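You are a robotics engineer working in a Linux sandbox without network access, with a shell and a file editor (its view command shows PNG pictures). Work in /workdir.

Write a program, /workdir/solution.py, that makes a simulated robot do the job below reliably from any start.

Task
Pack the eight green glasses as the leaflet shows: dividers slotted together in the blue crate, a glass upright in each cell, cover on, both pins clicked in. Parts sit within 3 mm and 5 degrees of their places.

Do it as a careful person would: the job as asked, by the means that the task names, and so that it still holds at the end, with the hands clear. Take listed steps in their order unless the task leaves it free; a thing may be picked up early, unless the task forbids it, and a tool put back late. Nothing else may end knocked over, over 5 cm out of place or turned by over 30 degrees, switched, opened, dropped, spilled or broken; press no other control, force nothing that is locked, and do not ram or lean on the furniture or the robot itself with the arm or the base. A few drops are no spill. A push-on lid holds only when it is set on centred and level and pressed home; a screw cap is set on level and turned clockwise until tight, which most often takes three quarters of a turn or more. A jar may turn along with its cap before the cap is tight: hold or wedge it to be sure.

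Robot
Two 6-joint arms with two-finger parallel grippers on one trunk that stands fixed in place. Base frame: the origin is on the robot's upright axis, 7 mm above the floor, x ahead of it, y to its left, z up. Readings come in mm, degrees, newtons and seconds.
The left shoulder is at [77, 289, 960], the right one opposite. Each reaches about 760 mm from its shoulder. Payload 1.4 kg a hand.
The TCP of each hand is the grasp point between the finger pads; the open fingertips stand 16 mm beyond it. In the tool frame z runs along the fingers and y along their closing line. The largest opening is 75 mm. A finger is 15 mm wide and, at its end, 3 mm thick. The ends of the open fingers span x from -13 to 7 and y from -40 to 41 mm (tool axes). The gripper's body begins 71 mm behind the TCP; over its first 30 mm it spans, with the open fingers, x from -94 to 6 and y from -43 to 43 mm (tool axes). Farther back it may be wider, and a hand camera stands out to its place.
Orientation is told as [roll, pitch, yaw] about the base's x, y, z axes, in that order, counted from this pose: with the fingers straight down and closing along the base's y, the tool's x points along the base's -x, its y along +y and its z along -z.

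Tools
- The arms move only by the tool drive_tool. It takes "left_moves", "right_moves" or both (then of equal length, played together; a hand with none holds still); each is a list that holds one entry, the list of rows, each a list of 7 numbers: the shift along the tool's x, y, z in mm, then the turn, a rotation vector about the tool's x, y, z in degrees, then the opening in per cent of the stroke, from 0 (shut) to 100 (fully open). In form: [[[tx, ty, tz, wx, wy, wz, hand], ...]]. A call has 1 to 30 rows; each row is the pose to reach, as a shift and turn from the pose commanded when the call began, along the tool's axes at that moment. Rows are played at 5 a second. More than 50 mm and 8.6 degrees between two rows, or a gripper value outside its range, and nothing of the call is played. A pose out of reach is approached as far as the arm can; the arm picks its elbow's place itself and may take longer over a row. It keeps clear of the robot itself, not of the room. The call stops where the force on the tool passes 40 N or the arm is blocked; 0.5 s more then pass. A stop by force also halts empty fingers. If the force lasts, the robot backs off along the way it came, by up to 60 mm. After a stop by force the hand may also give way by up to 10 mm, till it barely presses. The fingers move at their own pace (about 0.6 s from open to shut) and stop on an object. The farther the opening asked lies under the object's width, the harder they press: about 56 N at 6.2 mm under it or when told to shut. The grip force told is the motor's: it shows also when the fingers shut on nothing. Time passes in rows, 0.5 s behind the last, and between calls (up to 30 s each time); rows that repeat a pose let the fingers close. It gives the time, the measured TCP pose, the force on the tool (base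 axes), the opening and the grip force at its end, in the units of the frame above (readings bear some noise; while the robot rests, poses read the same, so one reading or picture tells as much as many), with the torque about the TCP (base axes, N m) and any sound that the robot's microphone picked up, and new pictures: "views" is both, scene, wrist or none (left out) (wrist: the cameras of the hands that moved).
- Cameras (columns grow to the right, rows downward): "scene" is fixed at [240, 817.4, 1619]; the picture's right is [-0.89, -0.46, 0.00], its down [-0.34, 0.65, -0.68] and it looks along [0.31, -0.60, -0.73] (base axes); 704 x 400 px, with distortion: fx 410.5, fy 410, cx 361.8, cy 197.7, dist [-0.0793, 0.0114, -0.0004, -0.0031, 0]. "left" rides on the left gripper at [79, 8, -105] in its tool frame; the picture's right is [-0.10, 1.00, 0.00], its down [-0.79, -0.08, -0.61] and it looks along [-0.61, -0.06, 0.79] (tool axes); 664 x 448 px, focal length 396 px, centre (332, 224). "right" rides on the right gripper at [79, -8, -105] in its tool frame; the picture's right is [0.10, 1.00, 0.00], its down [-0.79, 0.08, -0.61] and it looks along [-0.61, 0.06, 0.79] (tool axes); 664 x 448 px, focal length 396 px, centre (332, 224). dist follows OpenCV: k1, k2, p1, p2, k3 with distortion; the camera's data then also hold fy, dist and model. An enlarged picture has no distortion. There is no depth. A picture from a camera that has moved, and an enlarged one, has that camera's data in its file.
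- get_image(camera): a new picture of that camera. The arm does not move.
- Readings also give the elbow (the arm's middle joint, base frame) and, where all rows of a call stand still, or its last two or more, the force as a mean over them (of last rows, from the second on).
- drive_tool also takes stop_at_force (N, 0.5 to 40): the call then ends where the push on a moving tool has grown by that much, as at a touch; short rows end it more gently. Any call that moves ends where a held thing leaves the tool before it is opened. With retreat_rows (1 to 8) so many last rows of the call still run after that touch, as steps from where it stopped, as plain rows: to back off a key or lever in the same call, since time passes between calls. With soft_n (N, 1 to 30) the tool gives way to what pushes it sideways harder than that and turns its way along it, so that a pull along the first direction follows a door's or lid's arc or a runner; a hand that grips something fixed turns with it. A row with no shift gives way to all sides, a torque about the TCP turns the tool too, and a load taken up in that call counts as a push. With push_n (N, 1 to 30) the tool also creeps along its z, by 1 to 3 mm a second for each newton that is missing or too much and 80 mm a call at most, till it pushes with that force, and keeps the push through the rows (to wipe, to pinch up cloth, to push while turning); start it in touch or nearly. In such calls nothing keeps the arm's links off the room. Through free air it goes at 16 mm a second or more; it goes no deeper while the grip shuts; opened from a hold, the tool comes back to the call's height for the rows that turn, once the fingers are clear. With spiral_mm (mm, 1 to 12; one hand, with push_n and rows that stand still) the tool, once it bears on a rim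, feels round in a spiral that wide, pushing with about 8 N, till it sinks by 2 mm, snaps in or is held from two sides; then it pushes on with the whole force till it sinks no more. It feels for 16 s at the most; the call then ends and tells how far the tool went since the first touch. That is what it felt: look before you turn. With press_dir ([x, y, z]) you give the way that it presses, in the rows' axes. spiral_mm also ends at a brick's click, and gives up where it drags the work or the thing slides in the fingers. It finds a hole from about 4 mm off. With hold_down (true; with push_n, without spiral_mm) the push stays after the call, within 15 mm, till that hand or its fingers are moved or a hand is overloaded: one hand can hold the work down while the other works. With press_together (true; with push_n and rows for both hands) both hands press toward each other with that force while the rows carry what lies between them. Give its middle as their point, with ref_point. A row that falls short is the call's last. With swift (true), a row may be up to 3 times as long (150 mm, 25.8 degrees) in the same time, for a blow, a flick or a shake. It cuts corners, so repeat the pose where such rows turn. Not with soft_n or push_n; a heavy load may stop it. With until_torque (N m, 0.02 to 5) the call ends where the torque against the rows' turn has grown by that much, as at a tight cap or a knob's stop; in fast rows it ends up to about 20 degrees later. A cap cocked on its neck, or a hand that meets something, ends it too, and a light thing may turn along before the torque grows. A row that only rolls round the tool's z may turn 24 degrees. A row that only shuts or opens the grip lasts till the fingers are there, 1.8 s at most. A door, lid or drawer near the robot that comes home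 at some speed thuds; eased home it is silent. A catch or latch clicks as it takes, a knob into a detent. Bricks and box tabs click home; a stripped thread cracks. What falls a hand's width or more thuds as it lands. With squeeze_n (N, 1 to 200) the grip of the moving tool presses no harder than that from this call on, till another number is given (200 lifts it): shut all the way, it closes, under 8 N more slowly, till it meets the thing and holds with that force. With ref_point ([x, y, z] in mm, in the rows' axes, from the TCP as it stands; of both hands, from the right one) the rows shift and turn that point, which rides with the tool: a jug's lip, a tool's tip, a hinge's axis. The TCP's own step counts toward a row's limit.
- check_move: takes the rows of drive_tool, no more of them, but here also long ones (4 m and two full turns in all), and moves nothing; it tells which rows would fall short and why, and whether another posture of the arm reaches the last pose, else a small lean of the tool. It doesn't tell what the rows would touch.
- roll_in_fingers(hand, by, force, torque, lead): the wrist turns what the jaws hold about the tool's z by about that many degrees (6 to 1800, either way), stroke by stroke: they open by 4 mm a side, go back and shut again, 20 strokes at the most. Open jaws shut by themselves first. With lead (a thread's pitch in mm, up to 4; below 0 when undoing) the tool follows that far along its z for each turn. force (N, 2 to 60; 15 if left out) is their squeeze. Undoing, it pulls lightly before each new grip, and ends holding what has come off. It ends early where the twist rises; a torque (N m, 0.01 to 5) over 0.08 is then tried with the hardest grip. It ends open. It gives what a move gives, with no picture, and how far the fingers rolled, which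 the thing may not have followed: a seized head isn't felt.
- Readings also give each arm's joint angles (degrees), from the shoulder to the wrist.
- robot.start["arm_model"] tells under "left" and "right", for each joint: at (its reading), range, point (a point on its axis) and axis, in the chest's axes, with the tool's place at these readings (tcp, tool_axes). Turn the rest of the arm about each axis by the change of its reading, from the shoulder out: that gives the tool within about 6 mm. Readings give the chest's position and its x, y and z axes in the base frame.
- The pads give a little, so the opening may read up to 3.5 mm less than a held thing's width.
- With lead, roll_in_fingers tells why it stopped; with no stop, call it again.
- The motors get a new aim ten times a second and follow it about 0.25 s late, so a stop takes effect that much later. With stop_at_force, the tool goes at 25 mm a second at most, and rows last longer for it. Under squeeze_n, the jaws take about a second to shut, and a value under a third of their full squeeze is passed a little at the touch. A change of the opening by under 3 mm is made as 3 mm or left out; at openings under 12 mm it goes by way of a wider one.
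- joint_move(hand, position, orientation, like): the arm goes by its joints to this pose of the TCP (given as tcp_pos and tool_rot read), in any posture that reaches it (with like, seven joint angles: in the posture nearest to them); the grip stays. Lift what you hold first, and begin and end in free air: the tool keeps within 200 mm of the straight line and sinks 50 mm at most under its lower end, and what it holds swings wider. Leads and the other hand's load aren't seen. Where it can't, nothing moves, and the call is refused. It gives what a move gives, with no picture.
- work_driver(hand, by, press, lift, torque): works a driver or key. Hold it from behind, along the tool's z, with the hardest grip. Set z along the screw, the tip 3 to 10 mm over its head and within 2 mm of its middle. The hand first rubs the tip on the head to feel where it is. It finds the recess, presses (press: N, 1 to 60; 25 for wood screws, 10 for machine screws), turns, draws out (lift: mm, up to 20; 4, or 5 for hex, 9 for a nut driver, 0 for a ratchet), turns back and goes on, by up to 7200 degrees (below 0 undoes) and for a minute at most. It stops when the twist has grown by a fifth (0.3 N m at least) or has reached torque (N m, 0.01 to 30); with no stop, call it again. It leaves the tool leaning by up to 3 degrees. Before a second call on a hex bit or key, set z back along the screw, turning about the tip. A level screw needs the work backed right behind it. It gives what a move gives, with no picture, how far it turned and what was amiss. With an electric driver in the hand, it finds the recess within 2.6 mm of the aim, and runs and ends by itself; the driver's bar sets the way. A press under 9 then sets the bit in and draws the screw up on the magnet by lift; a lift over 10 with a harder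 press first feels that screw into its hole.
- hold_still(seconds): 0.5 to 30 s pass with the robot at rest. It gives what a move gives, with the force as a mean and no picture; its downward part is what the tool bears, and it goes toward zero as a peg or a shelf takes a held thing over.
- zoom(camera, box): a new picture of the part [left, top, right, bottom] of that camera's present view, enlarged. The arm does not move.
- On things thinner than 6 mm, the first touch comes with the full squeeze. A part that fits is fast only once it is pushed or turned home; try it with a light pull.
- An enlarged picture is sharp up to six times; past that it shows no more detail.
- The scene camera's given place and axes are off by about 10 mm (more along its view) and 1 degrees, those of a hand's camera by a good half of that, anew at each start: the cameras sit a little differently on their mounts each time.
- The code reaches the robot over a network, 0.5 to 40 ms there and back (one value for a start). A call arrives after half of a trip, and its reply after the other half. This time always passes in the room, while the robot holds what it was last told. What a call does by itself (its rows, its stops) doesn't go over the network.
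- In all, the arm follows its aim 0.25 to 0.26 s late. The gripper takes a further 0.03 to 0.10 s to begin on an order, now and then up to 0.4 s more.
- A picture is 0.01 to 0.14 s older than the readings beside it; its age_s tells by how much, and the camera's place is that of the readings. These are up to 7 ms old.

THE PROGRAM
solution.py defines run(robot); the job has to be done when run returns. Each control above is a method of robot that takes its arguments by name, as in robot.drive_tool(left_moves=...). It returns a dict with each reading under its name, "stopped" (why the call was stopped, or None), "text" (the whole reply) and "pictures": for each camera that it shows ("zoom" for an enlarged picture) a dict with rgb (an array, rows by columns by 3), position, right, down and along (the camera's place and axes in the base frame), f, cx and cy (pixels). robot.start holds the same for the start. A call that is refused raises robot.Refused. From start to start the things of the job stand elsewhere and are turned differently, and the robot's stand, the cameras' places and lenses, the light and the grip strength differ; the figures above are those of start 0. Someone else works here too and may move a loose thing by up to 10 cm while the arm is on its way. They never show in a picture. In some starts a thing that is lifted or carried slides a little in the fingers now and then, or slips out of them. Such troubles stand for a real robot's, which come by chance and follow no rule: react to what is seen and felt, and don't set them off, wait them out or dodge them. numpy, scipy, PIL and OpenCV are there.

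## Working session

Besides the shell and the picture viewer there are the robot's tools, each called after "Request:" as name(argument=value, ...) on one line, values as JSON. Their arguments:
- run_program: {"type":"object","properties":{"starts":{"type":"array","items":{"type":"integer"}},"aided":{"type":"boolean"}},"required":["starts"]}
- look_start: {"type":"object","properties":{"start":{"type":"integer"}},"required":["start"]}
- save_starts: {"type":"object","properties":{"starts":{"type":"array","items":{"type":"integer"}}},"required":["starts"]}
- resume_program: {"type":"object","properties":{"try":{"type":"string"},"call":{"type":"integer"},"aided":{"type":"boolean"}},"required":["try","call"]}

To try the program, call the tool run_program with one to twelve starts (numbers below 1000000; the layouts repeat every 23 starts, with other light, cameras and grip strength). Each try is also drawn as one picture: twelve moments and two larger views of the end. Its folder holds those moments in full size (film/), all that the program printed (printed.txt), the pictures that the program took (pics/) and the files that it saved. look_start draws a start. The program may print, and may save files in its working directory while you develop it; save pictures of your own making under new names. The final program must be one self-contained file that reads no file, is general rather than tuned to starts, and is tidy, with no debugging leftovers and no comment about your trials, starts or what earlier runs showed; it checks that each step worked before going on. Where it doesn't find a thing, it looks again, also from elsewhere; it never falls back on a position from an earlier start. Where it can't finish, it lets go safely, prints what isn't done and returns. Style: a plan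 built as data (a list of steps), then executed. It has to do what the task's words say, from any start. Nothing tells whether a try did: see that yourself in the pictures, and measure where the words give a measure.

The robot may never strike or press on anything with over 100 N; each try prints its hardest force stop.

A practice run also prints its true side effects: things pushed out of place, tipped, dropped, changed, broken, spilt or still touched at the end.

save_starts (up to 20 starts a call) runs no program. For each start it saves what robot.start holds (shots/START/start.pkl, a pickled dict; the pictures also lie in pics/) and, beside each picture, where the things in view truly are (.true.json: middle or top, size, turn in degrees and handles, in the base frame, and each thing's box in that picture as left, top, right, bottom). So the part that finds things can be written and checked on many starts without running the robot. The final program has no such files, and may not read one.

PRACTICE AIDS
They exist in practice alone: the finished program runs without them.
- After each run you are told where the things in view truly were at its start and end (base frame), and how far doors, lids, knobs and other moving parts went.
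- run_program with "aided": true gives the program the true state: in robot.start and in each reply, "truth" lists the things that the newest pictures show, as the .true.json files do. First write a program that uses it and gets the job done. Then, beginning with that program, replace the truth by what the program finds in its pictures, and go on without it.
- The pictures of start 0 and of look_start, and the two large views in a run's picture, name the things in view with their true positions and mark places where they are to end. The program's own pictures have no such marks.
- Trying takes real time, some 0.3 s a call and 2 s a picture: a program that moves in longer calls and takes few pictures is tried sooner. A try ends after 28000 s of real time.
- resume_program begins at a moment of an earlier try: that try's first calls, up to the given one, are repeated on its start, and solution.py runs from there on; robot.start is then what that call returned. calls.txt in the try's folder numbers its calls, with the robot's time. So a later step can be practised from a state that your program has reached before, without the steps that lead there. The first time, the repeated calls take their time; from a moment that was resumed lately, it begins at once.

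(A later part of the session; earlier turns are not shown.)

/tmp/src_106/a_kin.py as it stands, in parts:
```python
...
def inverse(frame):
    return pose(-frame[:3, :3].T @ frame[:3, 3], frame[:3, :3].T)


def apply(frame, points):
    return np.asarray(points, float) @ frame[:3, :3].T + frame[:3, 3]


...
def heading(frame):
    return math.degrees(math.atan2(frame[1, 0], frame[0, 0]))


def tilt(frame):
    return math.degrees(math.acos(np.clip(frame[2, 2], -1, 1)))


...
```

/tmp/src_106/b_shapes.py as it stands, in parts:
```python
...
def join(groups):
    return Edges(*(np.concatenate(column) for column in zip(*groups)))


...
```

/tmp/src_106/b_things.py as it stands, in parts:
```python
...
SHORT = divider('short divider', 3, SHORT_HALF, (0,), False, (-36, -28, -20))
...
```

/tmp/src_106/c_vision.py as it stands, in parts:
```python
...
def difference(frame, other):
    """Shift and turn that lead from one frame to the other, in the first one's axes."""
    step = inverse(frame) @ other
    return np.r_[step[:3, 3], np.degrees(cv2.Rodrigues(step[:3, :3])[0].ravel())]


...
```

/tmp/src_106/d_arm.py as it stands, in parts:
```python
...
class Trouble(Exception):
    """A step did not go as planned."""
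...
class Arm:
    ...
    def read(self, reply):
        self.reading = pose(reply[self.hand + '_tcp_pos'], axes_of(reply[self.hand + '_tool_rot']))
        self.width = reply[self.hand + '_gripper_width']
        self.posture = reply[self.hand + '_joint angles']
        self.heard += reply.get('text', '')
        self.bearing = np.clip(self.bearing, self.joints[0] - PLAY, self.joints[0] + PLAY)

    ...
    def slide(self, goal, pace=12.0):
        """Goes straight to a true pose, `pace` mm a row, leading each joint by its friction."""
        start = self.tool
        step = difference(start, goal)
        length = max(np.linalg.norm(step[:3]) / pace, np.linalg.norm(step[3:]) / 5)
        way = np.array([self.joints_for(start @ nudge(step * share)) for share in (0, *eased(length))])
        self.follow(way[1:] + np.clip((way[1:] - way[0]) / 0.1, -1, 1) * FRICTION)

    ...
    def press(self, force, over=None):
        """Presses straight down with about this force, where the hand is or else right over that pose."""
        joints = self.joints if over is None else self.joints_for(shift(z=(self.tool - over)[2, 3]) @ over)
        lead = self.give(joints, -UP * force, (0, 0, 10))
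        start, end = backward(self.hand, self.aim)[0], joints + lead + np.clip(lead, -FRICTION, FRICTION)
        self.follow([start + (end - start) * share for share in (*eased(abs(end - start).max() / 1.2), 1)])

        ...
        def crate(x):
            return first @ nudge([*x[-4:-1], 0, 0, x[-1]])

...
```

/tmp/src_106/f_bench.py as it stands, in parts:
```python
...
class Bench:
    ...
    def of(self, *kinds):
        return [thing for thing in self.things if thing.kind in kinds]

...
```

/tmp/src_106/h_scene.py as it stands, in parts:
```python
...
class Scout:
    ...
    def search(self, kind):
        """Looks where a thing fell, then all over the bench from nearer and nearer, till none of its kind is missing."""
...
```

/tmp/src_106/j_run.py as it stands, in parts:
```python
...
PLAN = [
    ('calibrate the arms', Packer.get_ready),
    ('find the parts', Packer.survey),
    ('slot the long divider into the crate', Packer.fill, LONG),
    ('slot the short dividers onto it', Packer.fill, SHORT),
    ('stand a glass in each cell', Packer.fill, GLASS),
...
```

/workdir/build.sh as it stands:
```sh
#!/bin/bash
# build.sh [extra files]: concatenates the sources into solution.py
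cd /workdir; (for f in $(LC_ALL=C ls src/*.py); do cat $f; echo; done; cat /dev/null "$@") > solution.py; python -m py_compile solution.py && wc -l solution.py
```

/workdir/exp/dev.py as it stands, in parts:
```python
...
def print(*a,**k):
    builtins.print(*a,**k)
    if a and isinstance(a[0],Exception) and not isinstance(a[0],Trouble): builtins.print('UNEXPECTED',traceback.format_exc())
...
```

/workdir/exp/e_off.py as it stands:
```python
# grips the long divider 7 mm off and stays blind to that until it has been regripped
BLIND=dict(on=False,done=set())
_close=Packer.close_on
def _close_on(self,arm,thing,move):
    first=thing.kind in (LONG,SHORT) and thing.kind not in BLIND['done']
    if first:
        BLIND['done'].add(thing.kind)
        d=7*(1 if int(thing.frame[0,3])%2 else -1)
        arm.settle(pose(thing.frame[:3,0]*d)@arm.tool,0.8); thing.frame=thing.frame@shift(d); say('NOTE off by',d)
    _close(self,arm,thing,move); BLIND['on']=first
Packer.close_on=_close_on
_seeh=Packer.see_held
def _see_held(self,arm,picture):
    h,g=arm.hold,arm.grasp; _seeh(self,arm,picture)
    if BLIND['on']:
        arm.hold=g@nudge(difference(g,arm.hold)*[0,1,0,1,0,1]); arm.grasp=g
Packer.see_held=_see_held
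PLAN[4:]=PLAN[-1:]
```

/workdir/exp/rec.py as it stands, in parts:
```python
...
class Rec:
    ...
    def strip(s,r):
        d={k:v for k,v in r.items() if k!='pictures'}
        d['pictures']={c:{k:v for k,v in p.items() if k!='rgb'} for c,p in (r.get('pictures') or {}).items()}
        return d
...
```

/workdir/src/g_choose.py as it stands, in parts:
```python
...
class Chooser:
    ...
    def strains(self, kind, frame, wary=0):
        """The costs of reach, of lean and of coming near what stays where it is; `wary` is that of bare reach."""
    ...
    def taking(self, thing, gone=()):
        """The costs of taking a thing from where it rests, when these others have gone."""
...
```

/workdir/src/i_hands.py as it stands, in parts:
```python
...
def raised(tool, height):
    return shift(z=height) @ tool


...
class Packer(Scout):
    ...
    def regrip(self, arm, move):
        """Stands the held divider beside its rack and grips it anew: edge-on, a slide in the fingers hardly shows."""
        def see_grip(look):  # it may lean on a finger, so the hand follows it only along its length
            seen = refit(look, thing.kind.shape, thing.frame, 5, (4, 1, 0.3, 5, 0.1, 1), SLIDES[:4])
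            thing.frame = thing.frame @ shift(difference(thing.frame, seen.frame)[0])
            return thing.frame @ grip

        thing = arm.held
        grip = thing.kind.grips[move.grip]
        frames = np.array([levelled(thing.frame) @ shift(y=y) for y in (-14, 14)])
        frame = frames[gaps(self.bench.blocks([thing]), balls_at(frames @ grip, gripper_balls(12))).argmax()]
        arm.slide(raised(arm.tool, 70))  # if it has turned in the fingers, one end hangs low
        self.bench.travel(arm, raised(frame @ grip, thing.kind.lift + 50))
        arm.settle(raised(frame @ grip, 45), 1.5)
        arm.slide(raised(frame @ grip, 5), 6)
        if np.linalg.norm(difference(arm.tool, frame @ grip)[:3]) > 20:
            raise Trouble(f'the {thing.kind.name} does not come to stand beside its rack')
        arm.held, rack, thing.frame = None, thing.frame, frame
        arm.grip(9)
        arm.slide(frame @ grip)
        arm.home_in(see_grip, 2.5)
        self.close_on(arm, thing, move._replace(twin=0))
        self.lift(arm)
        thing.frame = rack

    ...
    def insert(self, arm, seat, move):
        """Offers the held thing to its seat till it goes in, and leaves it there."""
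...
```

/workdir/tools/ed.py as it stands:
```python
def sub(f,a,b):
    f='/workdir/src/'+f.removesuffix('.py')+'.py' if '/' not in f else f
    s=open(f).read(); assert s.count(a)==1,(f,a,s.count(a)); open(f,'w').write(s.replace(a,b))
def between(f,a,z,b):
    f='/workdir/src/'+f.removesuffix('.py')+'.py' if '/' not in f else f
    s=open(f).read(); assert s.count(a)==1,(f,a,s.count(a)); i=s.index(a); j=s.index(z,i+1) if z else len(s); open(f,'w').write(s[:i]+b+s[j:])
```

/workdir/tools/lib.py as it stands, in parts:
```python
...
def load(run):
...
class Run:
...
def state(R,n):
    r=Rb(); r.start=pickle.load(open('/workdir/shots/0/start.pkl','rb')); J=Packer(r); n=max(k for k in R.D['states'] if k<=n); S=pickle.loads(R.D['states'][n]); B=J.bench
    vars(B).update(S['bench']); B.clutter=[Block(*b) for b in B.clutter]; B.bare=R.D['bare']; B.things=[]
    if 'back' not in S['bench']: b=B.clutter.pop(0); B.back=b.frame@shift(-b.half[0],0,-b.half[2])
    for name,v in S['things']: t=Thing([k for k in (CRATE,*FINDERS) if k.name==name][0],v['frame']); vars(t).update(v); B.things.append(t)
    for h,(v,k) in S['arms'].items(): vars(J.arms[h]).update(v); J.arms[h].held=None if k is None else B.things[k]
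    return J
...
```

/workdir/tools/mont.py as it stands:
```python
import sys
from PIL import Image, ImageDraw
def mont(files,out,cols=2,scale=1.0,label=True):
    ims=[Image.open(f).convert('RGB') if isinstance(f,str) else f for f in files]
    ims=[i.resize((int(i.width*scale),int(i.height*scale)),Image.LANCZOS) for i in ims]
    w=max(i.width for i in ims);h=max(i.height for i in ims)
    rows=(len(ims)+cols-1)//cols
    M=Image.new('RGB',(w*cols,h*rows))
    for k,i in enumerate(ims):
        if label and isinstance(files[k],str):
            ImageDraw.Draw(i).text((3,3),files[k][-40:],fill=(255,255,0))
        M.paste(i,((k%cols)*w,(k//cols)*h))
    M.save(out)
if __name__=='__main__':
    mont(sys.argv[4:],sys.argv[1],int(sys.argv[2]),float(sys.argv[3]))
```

```bash
cd /workdir && ./build.sh; for s in 325 323 326 328 331 332 333 334; do echo "== $s"; grep -vE "  fit|see_held|cal |ROUTE|CRATE_MOVE|crate_move|LOCATE|locate_crate|take ->" runs/111_start$s/out.txt | cut -c1-130 | awk '{k=$0; sub(/^\[[^]]*\] /,"",k); split(k,a," "); printf "%s ", (a[1]=="offer"||a[1]=="rock")? a[1] ":" substr(a[3],1,1) : (a[1]=="CARRY"? "\n" a[2] : (a[1]=="TAKE"||a[1]=="ROCK"||a[1]=="insert")? "" : k)}'; echo; done; echo; grep -vE "  fit|cal " runs/111_start326/out.txt | tail -42 | cut -c1-200
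```

```text
2441 solution.py
== 325

long  NOTE off by -7  rock:F offer:F  rock:F offer:F REGRIP offer:T  
short  NOTE off by 7  rock:F offer:F  rock:F offer:F REGRIP offer:T  
short  offer:T  
short   rock:F offer:F offer:T  cpu 15 
== 323
 the crate is not where it was 
long  NOTE off by 7  rock:F offer:F  rock:F offer:F REGRIP  rock:F offer:F offer:T   SET_DOWN [ 420.  -148.   734.5] 
short  NOTE off by -7  rock:F offer:F  rock:F offer:F REGRIP offer:T  
short  offer:T  
short  offer:T  cpu 26 
== 326

long  NOTE off by -7  rock:F offer:F  rock:F offer:F REGRIP offer:T  
short  NOTE off by -7  rock:F offer:F offer:T the short divider does not show in its seat 
short 
short 
short 
short 
short  offer:T  
short no hand can take the short divider to its place 
short no hand can take the short divider to its place 
short no hand can take the short divider to its place 
short no hand can take the short divider to its place 
short no hand can take the short divider to its place 
short no hand can take the short divider to its place Not done: slot the short dividers onto it cpu 37 
== 328
 SET_DOWN [372.   12.  746.1] 
long  NOTE off by 7  rock:F offer:F offer:F REGRIP  rock:F offer:F  rock:F offer:F  rock:F offer:F REGRIP offer:T  
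short  NOTE off by -7  rock:F offer:F  rock:F offer:F REGRIP offer:T  
short  offer:T  
short  offer:T  cpu 32 
== 331
 SET_DOWN [372.  -84.  753.1] 
long  NOTE off by -7  rock:F offer:F  rock:F offer:F REGRIP  rock:F offer:F  rock:F offer:F REGRIP  rock:F offer:F  rock:F offer:F REGRIP  rock:F offer:F  rock:F offer:F REGRIP  rock:F offer:F  rock:F offer:F REGRIP  rock:F offer:F  rock:F offer:F REGRIP  rock:F offer:F  rock:F offer:F REGRIP  rock:F offer:F  rock:F offer:F REGRIP  rock:F offer:F  rock:F offer:F the long divider does not go into its seat SET_DOWN [497.3 258.2 762.4] 
long   rock:F offer:F offer:T  
short  NOTE off by -7  rock:F offer:F  rock:F offer:F REGRIP offer:T  
short  offer:T  
short   rock:F offer:F offer:T  cpu 38 
== 332

long  NOTE off by 7  rock:F offer:F  rock:F offer:F REGRIP offer:T  
short  NOTE off by -7  rock:F offer:F  rock:F offer:F REGRIP offer:T  
short  offer:T  
short  offer:T  cpu 15 
== 333
 SET_DOWN [420.   60.  733.3] 
long  NOTE off by 7  rock:F offer:F  rock:F offer:F REGRIP offer:T  
short  NOTE off by 7  rock:F offer:F  rock:F offer:F REGRIP offer:T  
short  offer:T  
short   rock:F offer:F offer:T  cpu 34 
== 334

long  NOTE off by 7  rock:F offer:F  rock:F offer:F REGRIP offer:T  
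short  NOTE off by -7  rock:F offer:F  rock:F offer:F REGRIP offer:T  
short  offer:T  
short  offer:T  cpu 18 

[290 402s p109] CARRY short divider 3 call 290 cpu 31
[292 406s p110] ROUTE call 292 cpu 32
[292 406s p110] TAKE left short divider [279.  630.  774.1] tilt 1 lean 5 cost 1.0 grip 7
[299 416s p112] take -> width 2.3 lag [ 0.1  0.5  0.2 -0.4 -0.1 -0.2]
[301 418s p113] see_held -> width 2.3 true-est [-2.5  1.3 -1.2] yaw -0.4 tilt 0/0.6
[303 423s p114] see_held -> width 2.3 true-est [-0.1  1.2  0.5] yaw -0.2 tilt 0/0.3
[307 426s p115] see_held -> width 2.3 true-est [-0.7 -0.   0.1] yaw -0.1 tilt 0/0.2
[311 429s p116] see_held -> width 2.3 true-est [-0.1 -0.   0.3] yaw 0.0 tilt 0/0.2
[315 434s p116] offer -> True (0, 0, 0) -0.4
[320 442s p117] insert -> TRUE [array([0.2, 0.5, 0. , 0. ])]
[320 442s p117] CRATE_MOVE call 320 cpu 32 [('long ', 1), ('short', 3), ('cover', 1), ('glass', 8), ('pin', 2), ('pin h', 1)]
[320 442s p117] crate_move -> None
[320 442s p117] CARRY short divider 2 call 320 cpu 33
[322 446s p118] ROUTE call 322 cpu 33
no hand can take the short divider to its place
[324 449s p118] CRATE_MOVE call 324 cpu 33 [('long ', 1), ('short', 3), ('cover', 1), ('glass', 8), ('pin', 2), ('pin h', 1)]
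[324 449s p118] crate_move -> None
[324 449s p118] CARRY short divider 2 call 324 cpu 33
[326 452s p119] ROUTE call 326 cpu 34
no hand can take the short divider to its place
[327 453s p119] CRATE_MOVE call 327 cpu 34 [('long ', 1), ('short', 3), ('cover', 1), ('glass', 8), ('pin', 2), ('pin h', 1)]
[327 453s p119] crate_move -> None
[327 453s p119] CARRY short divider 2 call 327 cpu 34
[329 456s p120] ROUTE call 329 cpu 34
no hand can take the short divider to its place
[331 459s p120] CRATE_MOVE call 331 cpu 34 [('long ', 1), ('short', 3), ('cover', 1), ('glass', 8), ('pin', 2), ('pin h', 1)]
[331 459s p120] crate_move -> None
[331 459s p120] CARRY short divider 2 call 331 cpu 35
[333 461s p121] ROUTE call 333 cpu 35
no hand can take the short divider to its place
[335 464s p121] CRATE_MOVE call 335 cpu 35 [('long ', 1), ('short', 3), ('cover', 1), ('glass', 8), ('pin', 2), ('pin h', 1)]
[335 464s p121] crate_move -> None
[335 464s p121] CARRY short divider 2 call 335 cpu 36
[337 467s p122] ROUTE call 337 cpu 36
no hand can take the short divider to its place
[338 468s p122] CRATE_MOVE call 338 cpu 36 [('long ', 1), ('short', 3), ('cover', 1), ('glass', 8), ('pin', 2), ('pin h', 1)]
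[338 468s p122] crate_move -> None
[338 468s p122] CARRY short divider 2 call 338 cpu 37
[340 470s p123] ROUTE call 340 cpu 37
no hand can take the short divider to its place
Not done: slot the short dividers onto it
[342 476s p123] cpu 37
```

```bash
cd /workdir && awk '/CARRY short/{c++} c==1' runs/111_start326/out.txt | cut -c1-150 | head -60; echo ======; awk '/REGRIP/{c++} c==1||c==2' runs/111_start331/out.txt | cut -c1-150 | grep -v see_crate | head -50; python3 - <<'E'
import pickle
D=pickle.load(open('runs/111_start334/dev.pkl','rb')); last=None
for d in D['pics']:
    for t in d['truth'] or []:
        if 'cover' in t['name'] and t['centre']!=last: last=t['centre']; print(d['n'],d['t'],d['hand'],d['held'],last,d['tool'][:3,3].round())
E
```

```text
[156 243s p56] CARRY short divider 3 call 156 cpu 16
[158 246s p57] ROUTE call 158 cpu 17
[158 246s p57] TAKE left short divider [217.6 570.2 773.9] tilt 1 lean 5 cost 1.0 grip 7
[160 250s p58]   fit see_thing 0.81 100 [ 0.9  0.6 -0.  -0.1 -0.1  0.3]
[164 254s p59]   fit see_thing 0.78 102 [-0.1 -0.8 -0.1  0.1  0.  -0.2]
[165 255s p59] NOTE off by -7
[166 256s p59] take -> width 2.3 lag [ 0.1 -0.5  0.1  0.   0.1  0.3]
[168 258s p60]   fit see_held 1.00 24 [-5.4  0.1 -0.7 -0.2 -0.7 -0.2]
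[168 258s p60] see_held -> width 2.3 true-est [-2.  -0.2 -2.4] yaw -0.6 tilt 0/0.9
[170 262s p61]   fit see_held 0.52 24 [-0.1  0.2  0.   0.3 -0.1  0.6]
[170 262s p61] see_held -> width 2.3 true-est [ 0.2 -4.8  0.3] yaw 0.8 tilt 0/0.7
[170 262s p61]   fit see_crate 0.99 364 [ 0.2 -0.6 -0.2 -0.   0.1  0.1]
[174 266s p62]   fit see_held 1.00 24 [-5.4  0.1 -0.7 -0.1 -0.7 -0. ]
[174 266s p62] see_held -> width 2.3 true-est [ 0.9 -0.2 -2.6] yaw 0.4 tilt 0/0.8
[174 266s p62]   fit see_crate 0.98 325 [-0.4 -0.2  0.9 -0.1 -0.  -0. ]
[178 268s p63]   fit see_held 1.00 24 [-5.4  0.1 -0.6 -0.1 -0.7 -0.1]
[178 268s p63] see_held -> width 2.3 true-est [ 0.3  0.1 -1.6] yaw 0.0 tilt 0/0.7
[178 268s p63]   fit see_crate 0.97 315 [-0.2  0.1 -0.3  0.   0.1 -0. ]
[180 271s p63] ROCK 37.3 0.030
[180 271s p63] rock -> False 37.3
[180 271s p63] offer -> False (0, 0, 0) 37.3
[183 273s p64]   fit see_held 1.00 24 [-5.6  0.1 -0.7 -0.1 -0.9 -0. ]
[183 273s p64] see_held -> width 2.3 true-est [ 0.2 -0.  -0.3] yaw 0.1 tilt 1/0.7
[183 273s p64]   fit see_crate 0.99 358 [-0.2 -0.3  0.1 -0.   0.  -0.1]
[187 276s p65]   fit see_held 1.00 24 [-5.6  0.1 -0.7 -0.2 -0.9 -0.1]
[187 276s p65] see_held -> width 2.3 true-est [ 0.5 -0.6 -0.6] yaw 0.2 tilt 2/1.0
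[187 276s p65]   fit see_crate 0.98 323 [ 0.1  0.2  0.1 -0.  -0.   0. ]
[190 278s p66]   fit see_held 1.00 24 [-5.6  0.1 -0.7 -0.2 -0.9 -0.1]
[190 278s p66] see_held -> width 2.3 true-est [-0.5 -0.5 -0.8] yaw 0.1 tilt 1/0.8
[190 278s p66]   fit see_crate 0.97 313 [-0.1  0.3 -0.   0.   0.   0. ]
[196 287s p66] offer -> True (0, 0, 0) 11.0
[201 294s p67]   fit see_crate 0.81 241 [-0.3 -0.   0.2 -0.1  0.  -0.1]
[201 294s p67]   fit seat_seen 0.19 7 [ 0.   0.   0.  -0.   0.4 -0. ]
[203 296s p68]   fit see_crate 0.85 314 [ 0.   0.1 -0.4  0.  -0.1 -0. ]
[203 296s p68]   fit seat_seen 0.22 8 [-0.  -0.1 -1.4  0.   0.  -0. ]
[205 298s p69]   fit see_crate 0.81 240 [ 0.8 -0.1  0.3 -0.1  0.1  0.1]
[205 298s p69]   fit seat_seen 0.31 11 [ 0.   0.4  2.4 -0.   0.9 -0.2]
[207 302s p70]   fit see_crate 0.86 293 [-0.2  0.7  0.5  0.1  0.  -0. ]
[207 302s p70]   fit seat_seen 0.19 7 [-0.  -0.  -0.4  0.   0.3 -0. ]
the short divider does not show in its seat
[211 307s p71] CRATE_MOVE call 211 cpu 18 [('long ', 1), ('short', 3), ('cover', 1), ('glass', 8), ('pin', 2), ('pin h', 1)]
[211 307s p71] crate_move -> None
======
[155 260s p53] REGRIP
[162 276s p54]   fit see_held 0.83 45 [ 1.6 -0.6  0.3 -1.   9.4 -0.4]
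[162 276s p54] see_held -> width 2.2 true-est [ 5.6 -0.9  2.8] yaw -0.3 tilt 12/9.4
[166 280s p55]   fit see_held 0.83 44 [ 0.2 -0.6 -0.4 -1.2  6.4 -0.7]
[166 280s p55] see_held -> width 2.2 true-est [ 6.4 -0.8 -0.6] yaw -1.1 tilt 12/6.5
[168 280s p56]   fit see_held 0.83 45 [ 1.5 -0.6  0.3 -1.   9.4 -0.4]
[168 280s p56] see_held -> width 2.2 true-est [ 5.4 -0.2  1.8] yaw -0.7 tilt 12/9.4
[171 285s p56] ROCK 23.0 0.008
[175 292s p56] rock -> False 26.2
[175 292s p56] offer -> False [-2.5 -0.  -0. ] 26.2
[178 294s p57]   fit see_held 0.74 40 [ 0.8 -0.6 -0.2 -1.  10.3 -0.4]
[178 294s p57] see_held -> width 2.2 true-est [ 6.1 -1.   1.4] yaw 0.0 tilt 13/10.0
[181 296s p58]   fit see_held 0.80 43 [ 0.7 -0.6 -0.2 -1.1 10.4 -0.4]
[181 296s p58] see_held -> width 2.2 true-est [ 5.6 -1.   1.3] yaw 0.0 tilt 14/10.2
[184 301s p58] ROCK 27.2 0.014
[188 308s p58] rock -> False 27.5
[188 308s p58] offer -> False [2.5 0.  0. ] 27.5
[189 309s p58] REGRIP
[196 325s p59]   fit see_held 0.83 43 [-0.1 -0.6 -0.6 -1.3  1.8 -0.8]
[196 325s p59] see_held -> width 2.2 true-est [ 7.7  0.4 -2.3] yaw -0.7 tilt 10/1.8
[200 329s p60]   fit see_held 0.83 43 [-0.1 -0.6 -0.6 -1.4  1.9 -0.8]
[200 329s p60] see_held -> width 2.2 true-est [ 9.4 -1.1 -2.4] yaw -1.1 tilt 10/1.8
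[202 329s p61]   fit see_held 0.83 43 [-0.1 -0.6 -0.6 -1.4  1.9 -0.8]
[202 329s p61] see_held -> width 2.2 true-est [ 8.7  0.  -2.1] yaw -1.0 tilt 10/1.8
[205 334s p61] ROCK 22.0 -0.003
[209 341s p61] rock -> False 27.7
[209 341s p61] offer -> False [ 0 -2  0] 27.7
[212 343s p62]   fit see_held 0.72 39 [ 0.2 -0.6 -0.5 -1.  11.  -0.4]
[212 343s p62] see_held -> width 2.2 true-est [5.4 0.4 2.8] yaw -0.5 tilt 14/10.6
[218 347s p63]   fit see_held 0.81 43 [ 0.3 -0.6 -0.5 -1.1 11.2 -0.5]
[218 347s p63] see_held -> width 2.2 true-est [5.4 0.6 1.2] yaw -1.0 tilt 15/11.1
[221 352s p63] ROCK 24.3 0.014
[225 359s p63] rock -> False 27.2
[225 359s p63] offer -> False [0 2 0] 27.2
6 11.2 left None [507.0, 311.0, 782.0] [ 447.  202. 1003.]
267 372.7 left None [538.0, 313.0, 782.0] [572. 418. 877.]
```

```bash
cd /workdir && python3 - <<'E'
import pickle,re,numpy as np
for s in (325,323,326,328,331,332,333,334):
    D=pickle.load(open(f'runs/111_start{s}/dev.pkl','rb')); txt=open(f'runs/111_start{s}/out.txt').read()
    for m in list(re.finditer(r'\[(\d+) \S+ \S+\] REGRIP\n(.*)\n',txt))[:4]:
        n=int(m.group(1)); out=[]
        for name,kw,r in D['calls'][n:n+11]:
            if name=='drive_tool': out.append('%.0f/%.0f/%.0f'%(r['left_tcp_pos'][2],r['left_gripper_width'],r['left_ft_force'][2]))
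        print(s,n,' '.join(out),'|',m.group(2)[16:75])
E
python3 - <<'E'
import sys; sys.path.insert(0,'/workdir/tools')
import os; os.chdir('/workdir')
from lib import *
R=Run('runs/111_start326')
mont([R.P[k]['file'] for k in (66,67,69,118)],'view/m326.png',2,0.9)
for k in (67,118): print([(t['centre'],t['yaw'],t['tilt']) for t in R.P[k]['truth'] if 'short' in t['name']])
J=state(R,322); B=J.bench
for t in B.of(SHORT): print(t.seat is not None,apply(inverse(B.crate.frame),t.middle),tilt(t.frame),heading(t.frame),J.chooser.strains(SHORT,t.frame).min(),J.chooser.taking(t).min())
E
```

```text
325 122 907/2/-1 902/2/0 832/2/-1 801/2/3 798/8/2 786/8/2 787/8/1 788/2/0 853/2/-2 |  fit see_grip 0.75 110 [ 9.6 -0.6  0.  -0.7 -0.   0.4]
325 187 903/2/-3 902/2/0 832/2/3 792/2/1 791/8/1 787/8/1 786/8/-0 786/2/-0 850/2/-0 |  fit see_grip 0.73 91 [-6.6  0.7  0.   0.7 -0.   0.2]
323 131 889/2/-2 889/2/2 820/2/0 821/2/-0 778/2/-0 778/8/1 776/8/0 774/8/0 775/2/1 |  fit see_grip 0.74 64 [ 6.   0.1  0.   0.3 -0.  -0.2]
323 248 861/2/-4 889/2/0 819/2/1 778/2/0 778/8/0 773/8/0 772/8/-2 772/2/-0 836/2/-2 |  fit see_grip 0.71 49 [-5.   0.4 -0.   0.3 -0.   0.4]
326 124 901/2/-1 905/2/-1 834/2/1 793/2/0 791/8/-0 788/8/1 786/8/0 786/2/1 852/2/-2 |  fit see_grip 0.70 93 [ 6.6 -0.3  0.  -0.7 -0.  -0.1]
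328 156 897/2/-1 906/2/-1 834/2/1 832/2/-1 832/2/-0 831/2/-1 797/2/2 796/8/1 786/8/0 786/2/0 |  fit see_grip 0.51 48 [-2.9 -0.7 -0.   0.3 -0.   0.5]
328 202 896/2/-2 905/2/-2 833/2/-1 798/2/3 794/8/1 788/8/0 787/8/0 788/8/1 |  fit see_grip 0.57 52 [ 5.2  0.1 -0.   0.3 -0.   0.4]
328 276 901/2/-2 901/2/-1 833/2/0 792/2/1 790/8/0 788/8/2 786/8/-1 785/2/-0 848/2/-2 |  fit see_grip 0.74 60 [-8.5  0.6 -0.1  0.3 -0.   0.2]
331 155 907/2/-1 905/2/0 838/2/-0 818/2/8 835/2/-0 858/2/-1 856/2/-1 844/2/-2 837/2/0 |  fit see_held 0.83 45 [ 1.6 -0.6  0.3 -1.   9.4 -0.4]
331 189 907/2/0 904/2/-1 837/2/1 812/2/6 835/2/-1 857/2/0 856/2/-0 840/2/-0 834/2/0 |  fit see_held 0.83 43 [-0.1 -0.6 -0.6 -1.3  1.8 -0.8]
331 226 908/2/-2 906/2/0 836/2/-0 814/2/6 834/2/-2 856/2/-1 857/2/-1 840/2/0 835/2/-1 |  fit see_held 0.87 46 [ 0.7 -0.7 -0.3 -1.2  5.8 -0.6]
331 266 896/2/-1 907/2/-1 837/2/0 816/2/9 836/2/-2 856/2/-1 855/2/-1 843/2/1 837/2/1 |  fit see_held 0.85 46 [ 0.2 -0.7 -0.6 -1.2  6.5 -0.6]
332 120 887/2/-1 895/2/-1 824/2/0 784/2/3 784/8/0 779/8/-0 778/8/1 778/2/0 842/2/-1 |  fit see_grip 0.59 49 [-9.1 -0.  -0.   0.3  0.   0.3]
332 189 889/2/-1 895/2/0 824/2/-0 785/2/1 784/8/1 779/8/2 778/8/0 778/2/-0 843/2/-2 |  fit see_grip 0.90 37 [ 7.1  1.7 -0.   0.6 -0.   0.6]
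333 156 890/2/-3 889/2/0 821/2/1 781/2/1 781/8/0 775/8/0 773/8/-1 774/2/0 839/2/-1 |  fit see_grip 0.76 48 [-5.5 -0.5 -0.   0.7  0.   0.1]
333 226 887/2/-1 889/2/0 819/2/2 780/2/0 780/8/0 775/8/1 775/8/-0 774/8/0 |  fit see_grip 0.88 43 [-7.4  0.  -0.   3.1 -0.   0.4]
334 127 902/2/-2 898/2/-0 831/2/1 793/2/4 790/8/-0 785/8/3 784/8/1 784/2/1 850/2/-1 |  fit see_grip 0.65 70 [10.7 -0.2 -0.1  0.5  0.   0.1]
334 204 899/2/-2 898/2/0 829/2/1 790/2/0 788/8/1 785/8/1 783/8/-2 783/2/0 848/2/-2 |  fit see_grip 0.72 60 [-7.   0.4 -0.1  0.4 -0.   0.1]
[([370.0, 605.0, 772.0], 14.0, 0), ([399.0, 204.0, 790.0], -34.0, 20), ([287.0, 627.0, 772.0], 14.0, 0)]
[([370.0, 605.0, 772.0], 14.0, 0), ([399.0, 204.0, 790.0], -34.0, 20), ([360.0, 153.0, 768.0], -35.0, 0)]
True [-64.   0.  24.] 0.0949269643404799 -34.620799541020716 0.21283348470220065 0.4858985821575724
False [313.98 250.97  28.78] 0.4336804034504306 14.57283283675788 0.2745958350246199 0.2745958353215297
False [ 9.42 34.34 19.59] 12.34439870936426 -29.417712967000764 0.6910962403913701 100.08111132317624
```

View /workdir/view/m326.png

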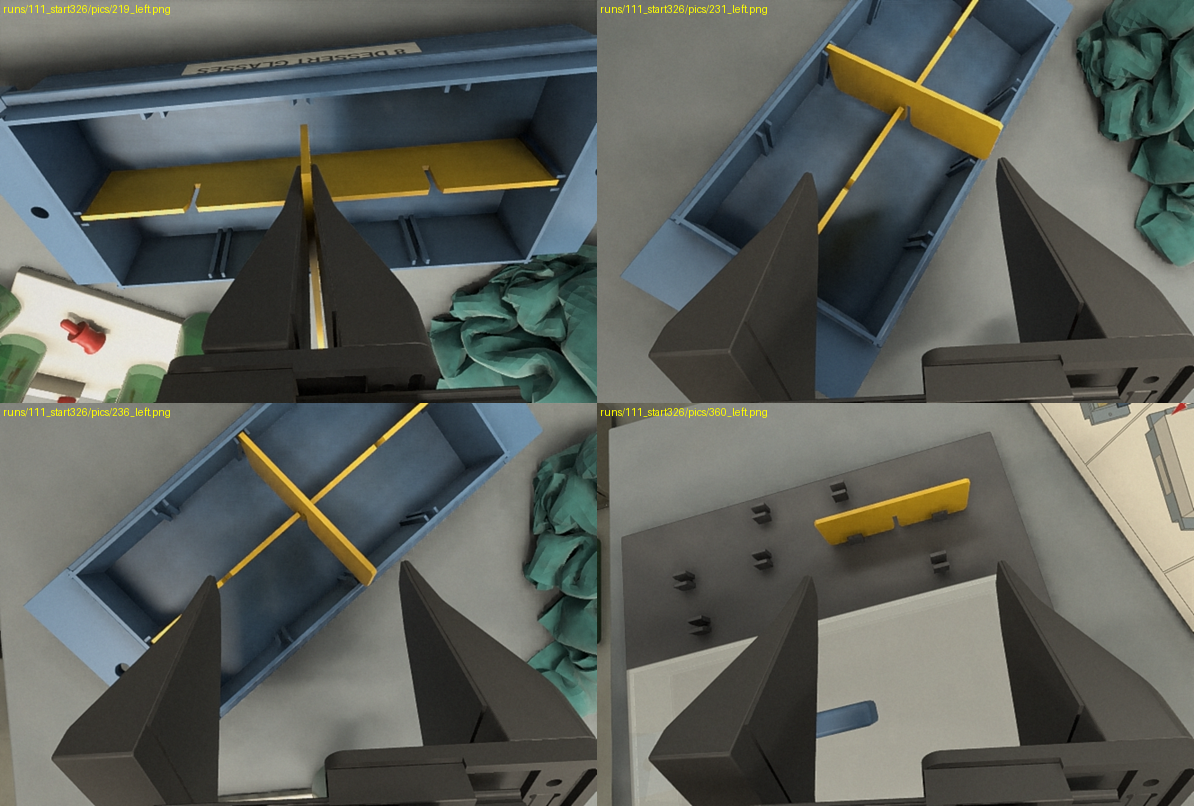

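```bash
cd /workdir && python3 - <<'E'
import glob,re,numpy as np
rows=[]
for f in sorted(glob.glob('runs/*/out.txt')):
    kind=None;h=None
    for l in open(f):
        m=re.search(r'TAKE \w+ (\w+)',l)
        if m: kind=m.group(1)
        m=re.search(r'offer -> True .* (-?[\d.]+)$',l)
        if m and kind in('long','short'): h=float(m.group(1)); continue
        if h is not None and ('insert ->' in l or 'does not show' in l):
            rows.append((h,kind,f.split('/')[1],l.strip()[-60:])); h=None
H=np.array([r[0] for r in rows]); print(len(H),np.percentile(H,[1,50,90,95,99]))
for r in sorted(rows)[-22:]: print(r)
E
```

```text
853 [-2.248 -0.3    2.18   4.34  28.596]
(11.0, 'short', '111_start326', 'the short divider does not show in its seat')
(12.1, 'long', '071_start138', ' 0.2,  0. ,  0. ]), array([-413.3,   75.6,    4. ,    0. ])]')
(12.9, 'long', '051_start109', '. , -0.1,  0. ,  0. ]), array([415.9, -22.6,   4. ,   0. ])]')
(13.0, 'short', '051_start107', '6 469s p87] insert -> TRUE [array([ 0.5, -0.6,  0. ,  0. ])]')
(13.1, 'short', '078_start159', '8 246s p56] insert -> TRUE [array([-0.1,  0.2,  0. ,  0. ])]')
(13.3, 'short', '051_start111', '5 322s p68] insert -> TRUE [array([-0.2,  0.6,  0. ,  0. ])]')
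(26.9, 'long', '019_start10', 'rray([0., 0., 0., 0.]), array([413.4,  91.5,   4. ,   0. ])]')
(27.6, 'short', '019_start14', 'E [array([-0.,  0.,  0.,  0.]), array([-0.,  0.,  0.,  0.])]')
(28.0, 'long', '019_start12', '([-0.,  0.,  0.,  0.]), array([404.7, -62. ,   4. ,   0. ])]')
(28.2, 'short', '019_start14', '[141 223s p51] insert -> TRUE [array([0.4, 0.9, 0. , 0. ])]')
(28.2, 'short', '019_start4', '[186 279s p64] insert -> TRUE [array([0.2, 0.5, 0. , 0. ])]')
(28.3, 'long', '019_start4', 'rray([0., 0., 0., 0.]), array([312.2, 251.5,   4. ,   0. ])]')
(28.5, 'short', '019_start10', 'rray([-1. ,  0.1,  0. ,  0. ]), array([-0.,  0.,  0.,  0.])]')
(28.7, 'short', '019_start4', '[157 247s p57] insert -> TRUE [array([0.6, 0.1, 0. , 0. ])]')
(28.9, 'long', '019_start14', 'rray([-0.,  0.,  0.,  0.]), array([392., -83.,   4.,   0.])]')
(28.9, 'short', '019_start10', '7 301s p62] insert -> TRUE [array([-1.1,  0.4,  0. ,  0. ])]')
(28.9, 'short', '019_start4', 't -> TRUE [array([0., 0., 0., 0.]), array([0., 0., 0., 0.])]')
(29.1, 'short', '019_start14', '5 292s p65] insert -> TRUE [array([ 0.9, -0.4,  0. ,  0. ])]')
(29.2, 'short', '019_start10', '[143 232s p48] insert -> TRUE [array([0.1, 0.6, 0. , 0. ])]')
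(29.5, 'short', '019_start12', '5 234s p50] insert -> TRUE [array([ 0.4, -0.3,  0. ,  0. ])]')
(29.5, 'short', '019_start12', 'E [array([-0.,  0.,  0.,  0.]), array([-0.,  0.,  0.,  0.])]')
(29.7, 'short', '019_start12', '3 309s p64] insert -> TRUE [array([ 0.7, -0.6,  0. ,  0. ])]')
```

```bash
cd /workdir && python3 - <<'E'
import sys; sys.path.insert(0,'tools')
from ed import *
sub('i_hands',"""        arm.slide(raised(frame @ grip, 5), 6)
        if np.linalg.norm(difference(arm.tool, frame @ grip)[:3]) > 20:
            raise Trouble(f'the {thing.kind.name} does not come to stand beside its rack')
""","""        for height in (5, -10, -25):  # pressed onto the board, it turns level again
            arm.slide(raised(frame @ grip, height), 6)
            if np.linalg.norm(difference(arm.tool, frame @ grip)[:3]) < 14:
                break
        else:
            raise Trouble(f'the {thing.kind.name} does not come to stand beside its rack')
        arm.press(0)
""")
sub('exp/e_off.py',"PLAN[4:]=PLAN[-1:]","PLAN[3:]=PLAN[-1:]")
E
./build.sh exp/dev.py exp/e_off.py
```

```text
2578 solution.py
```

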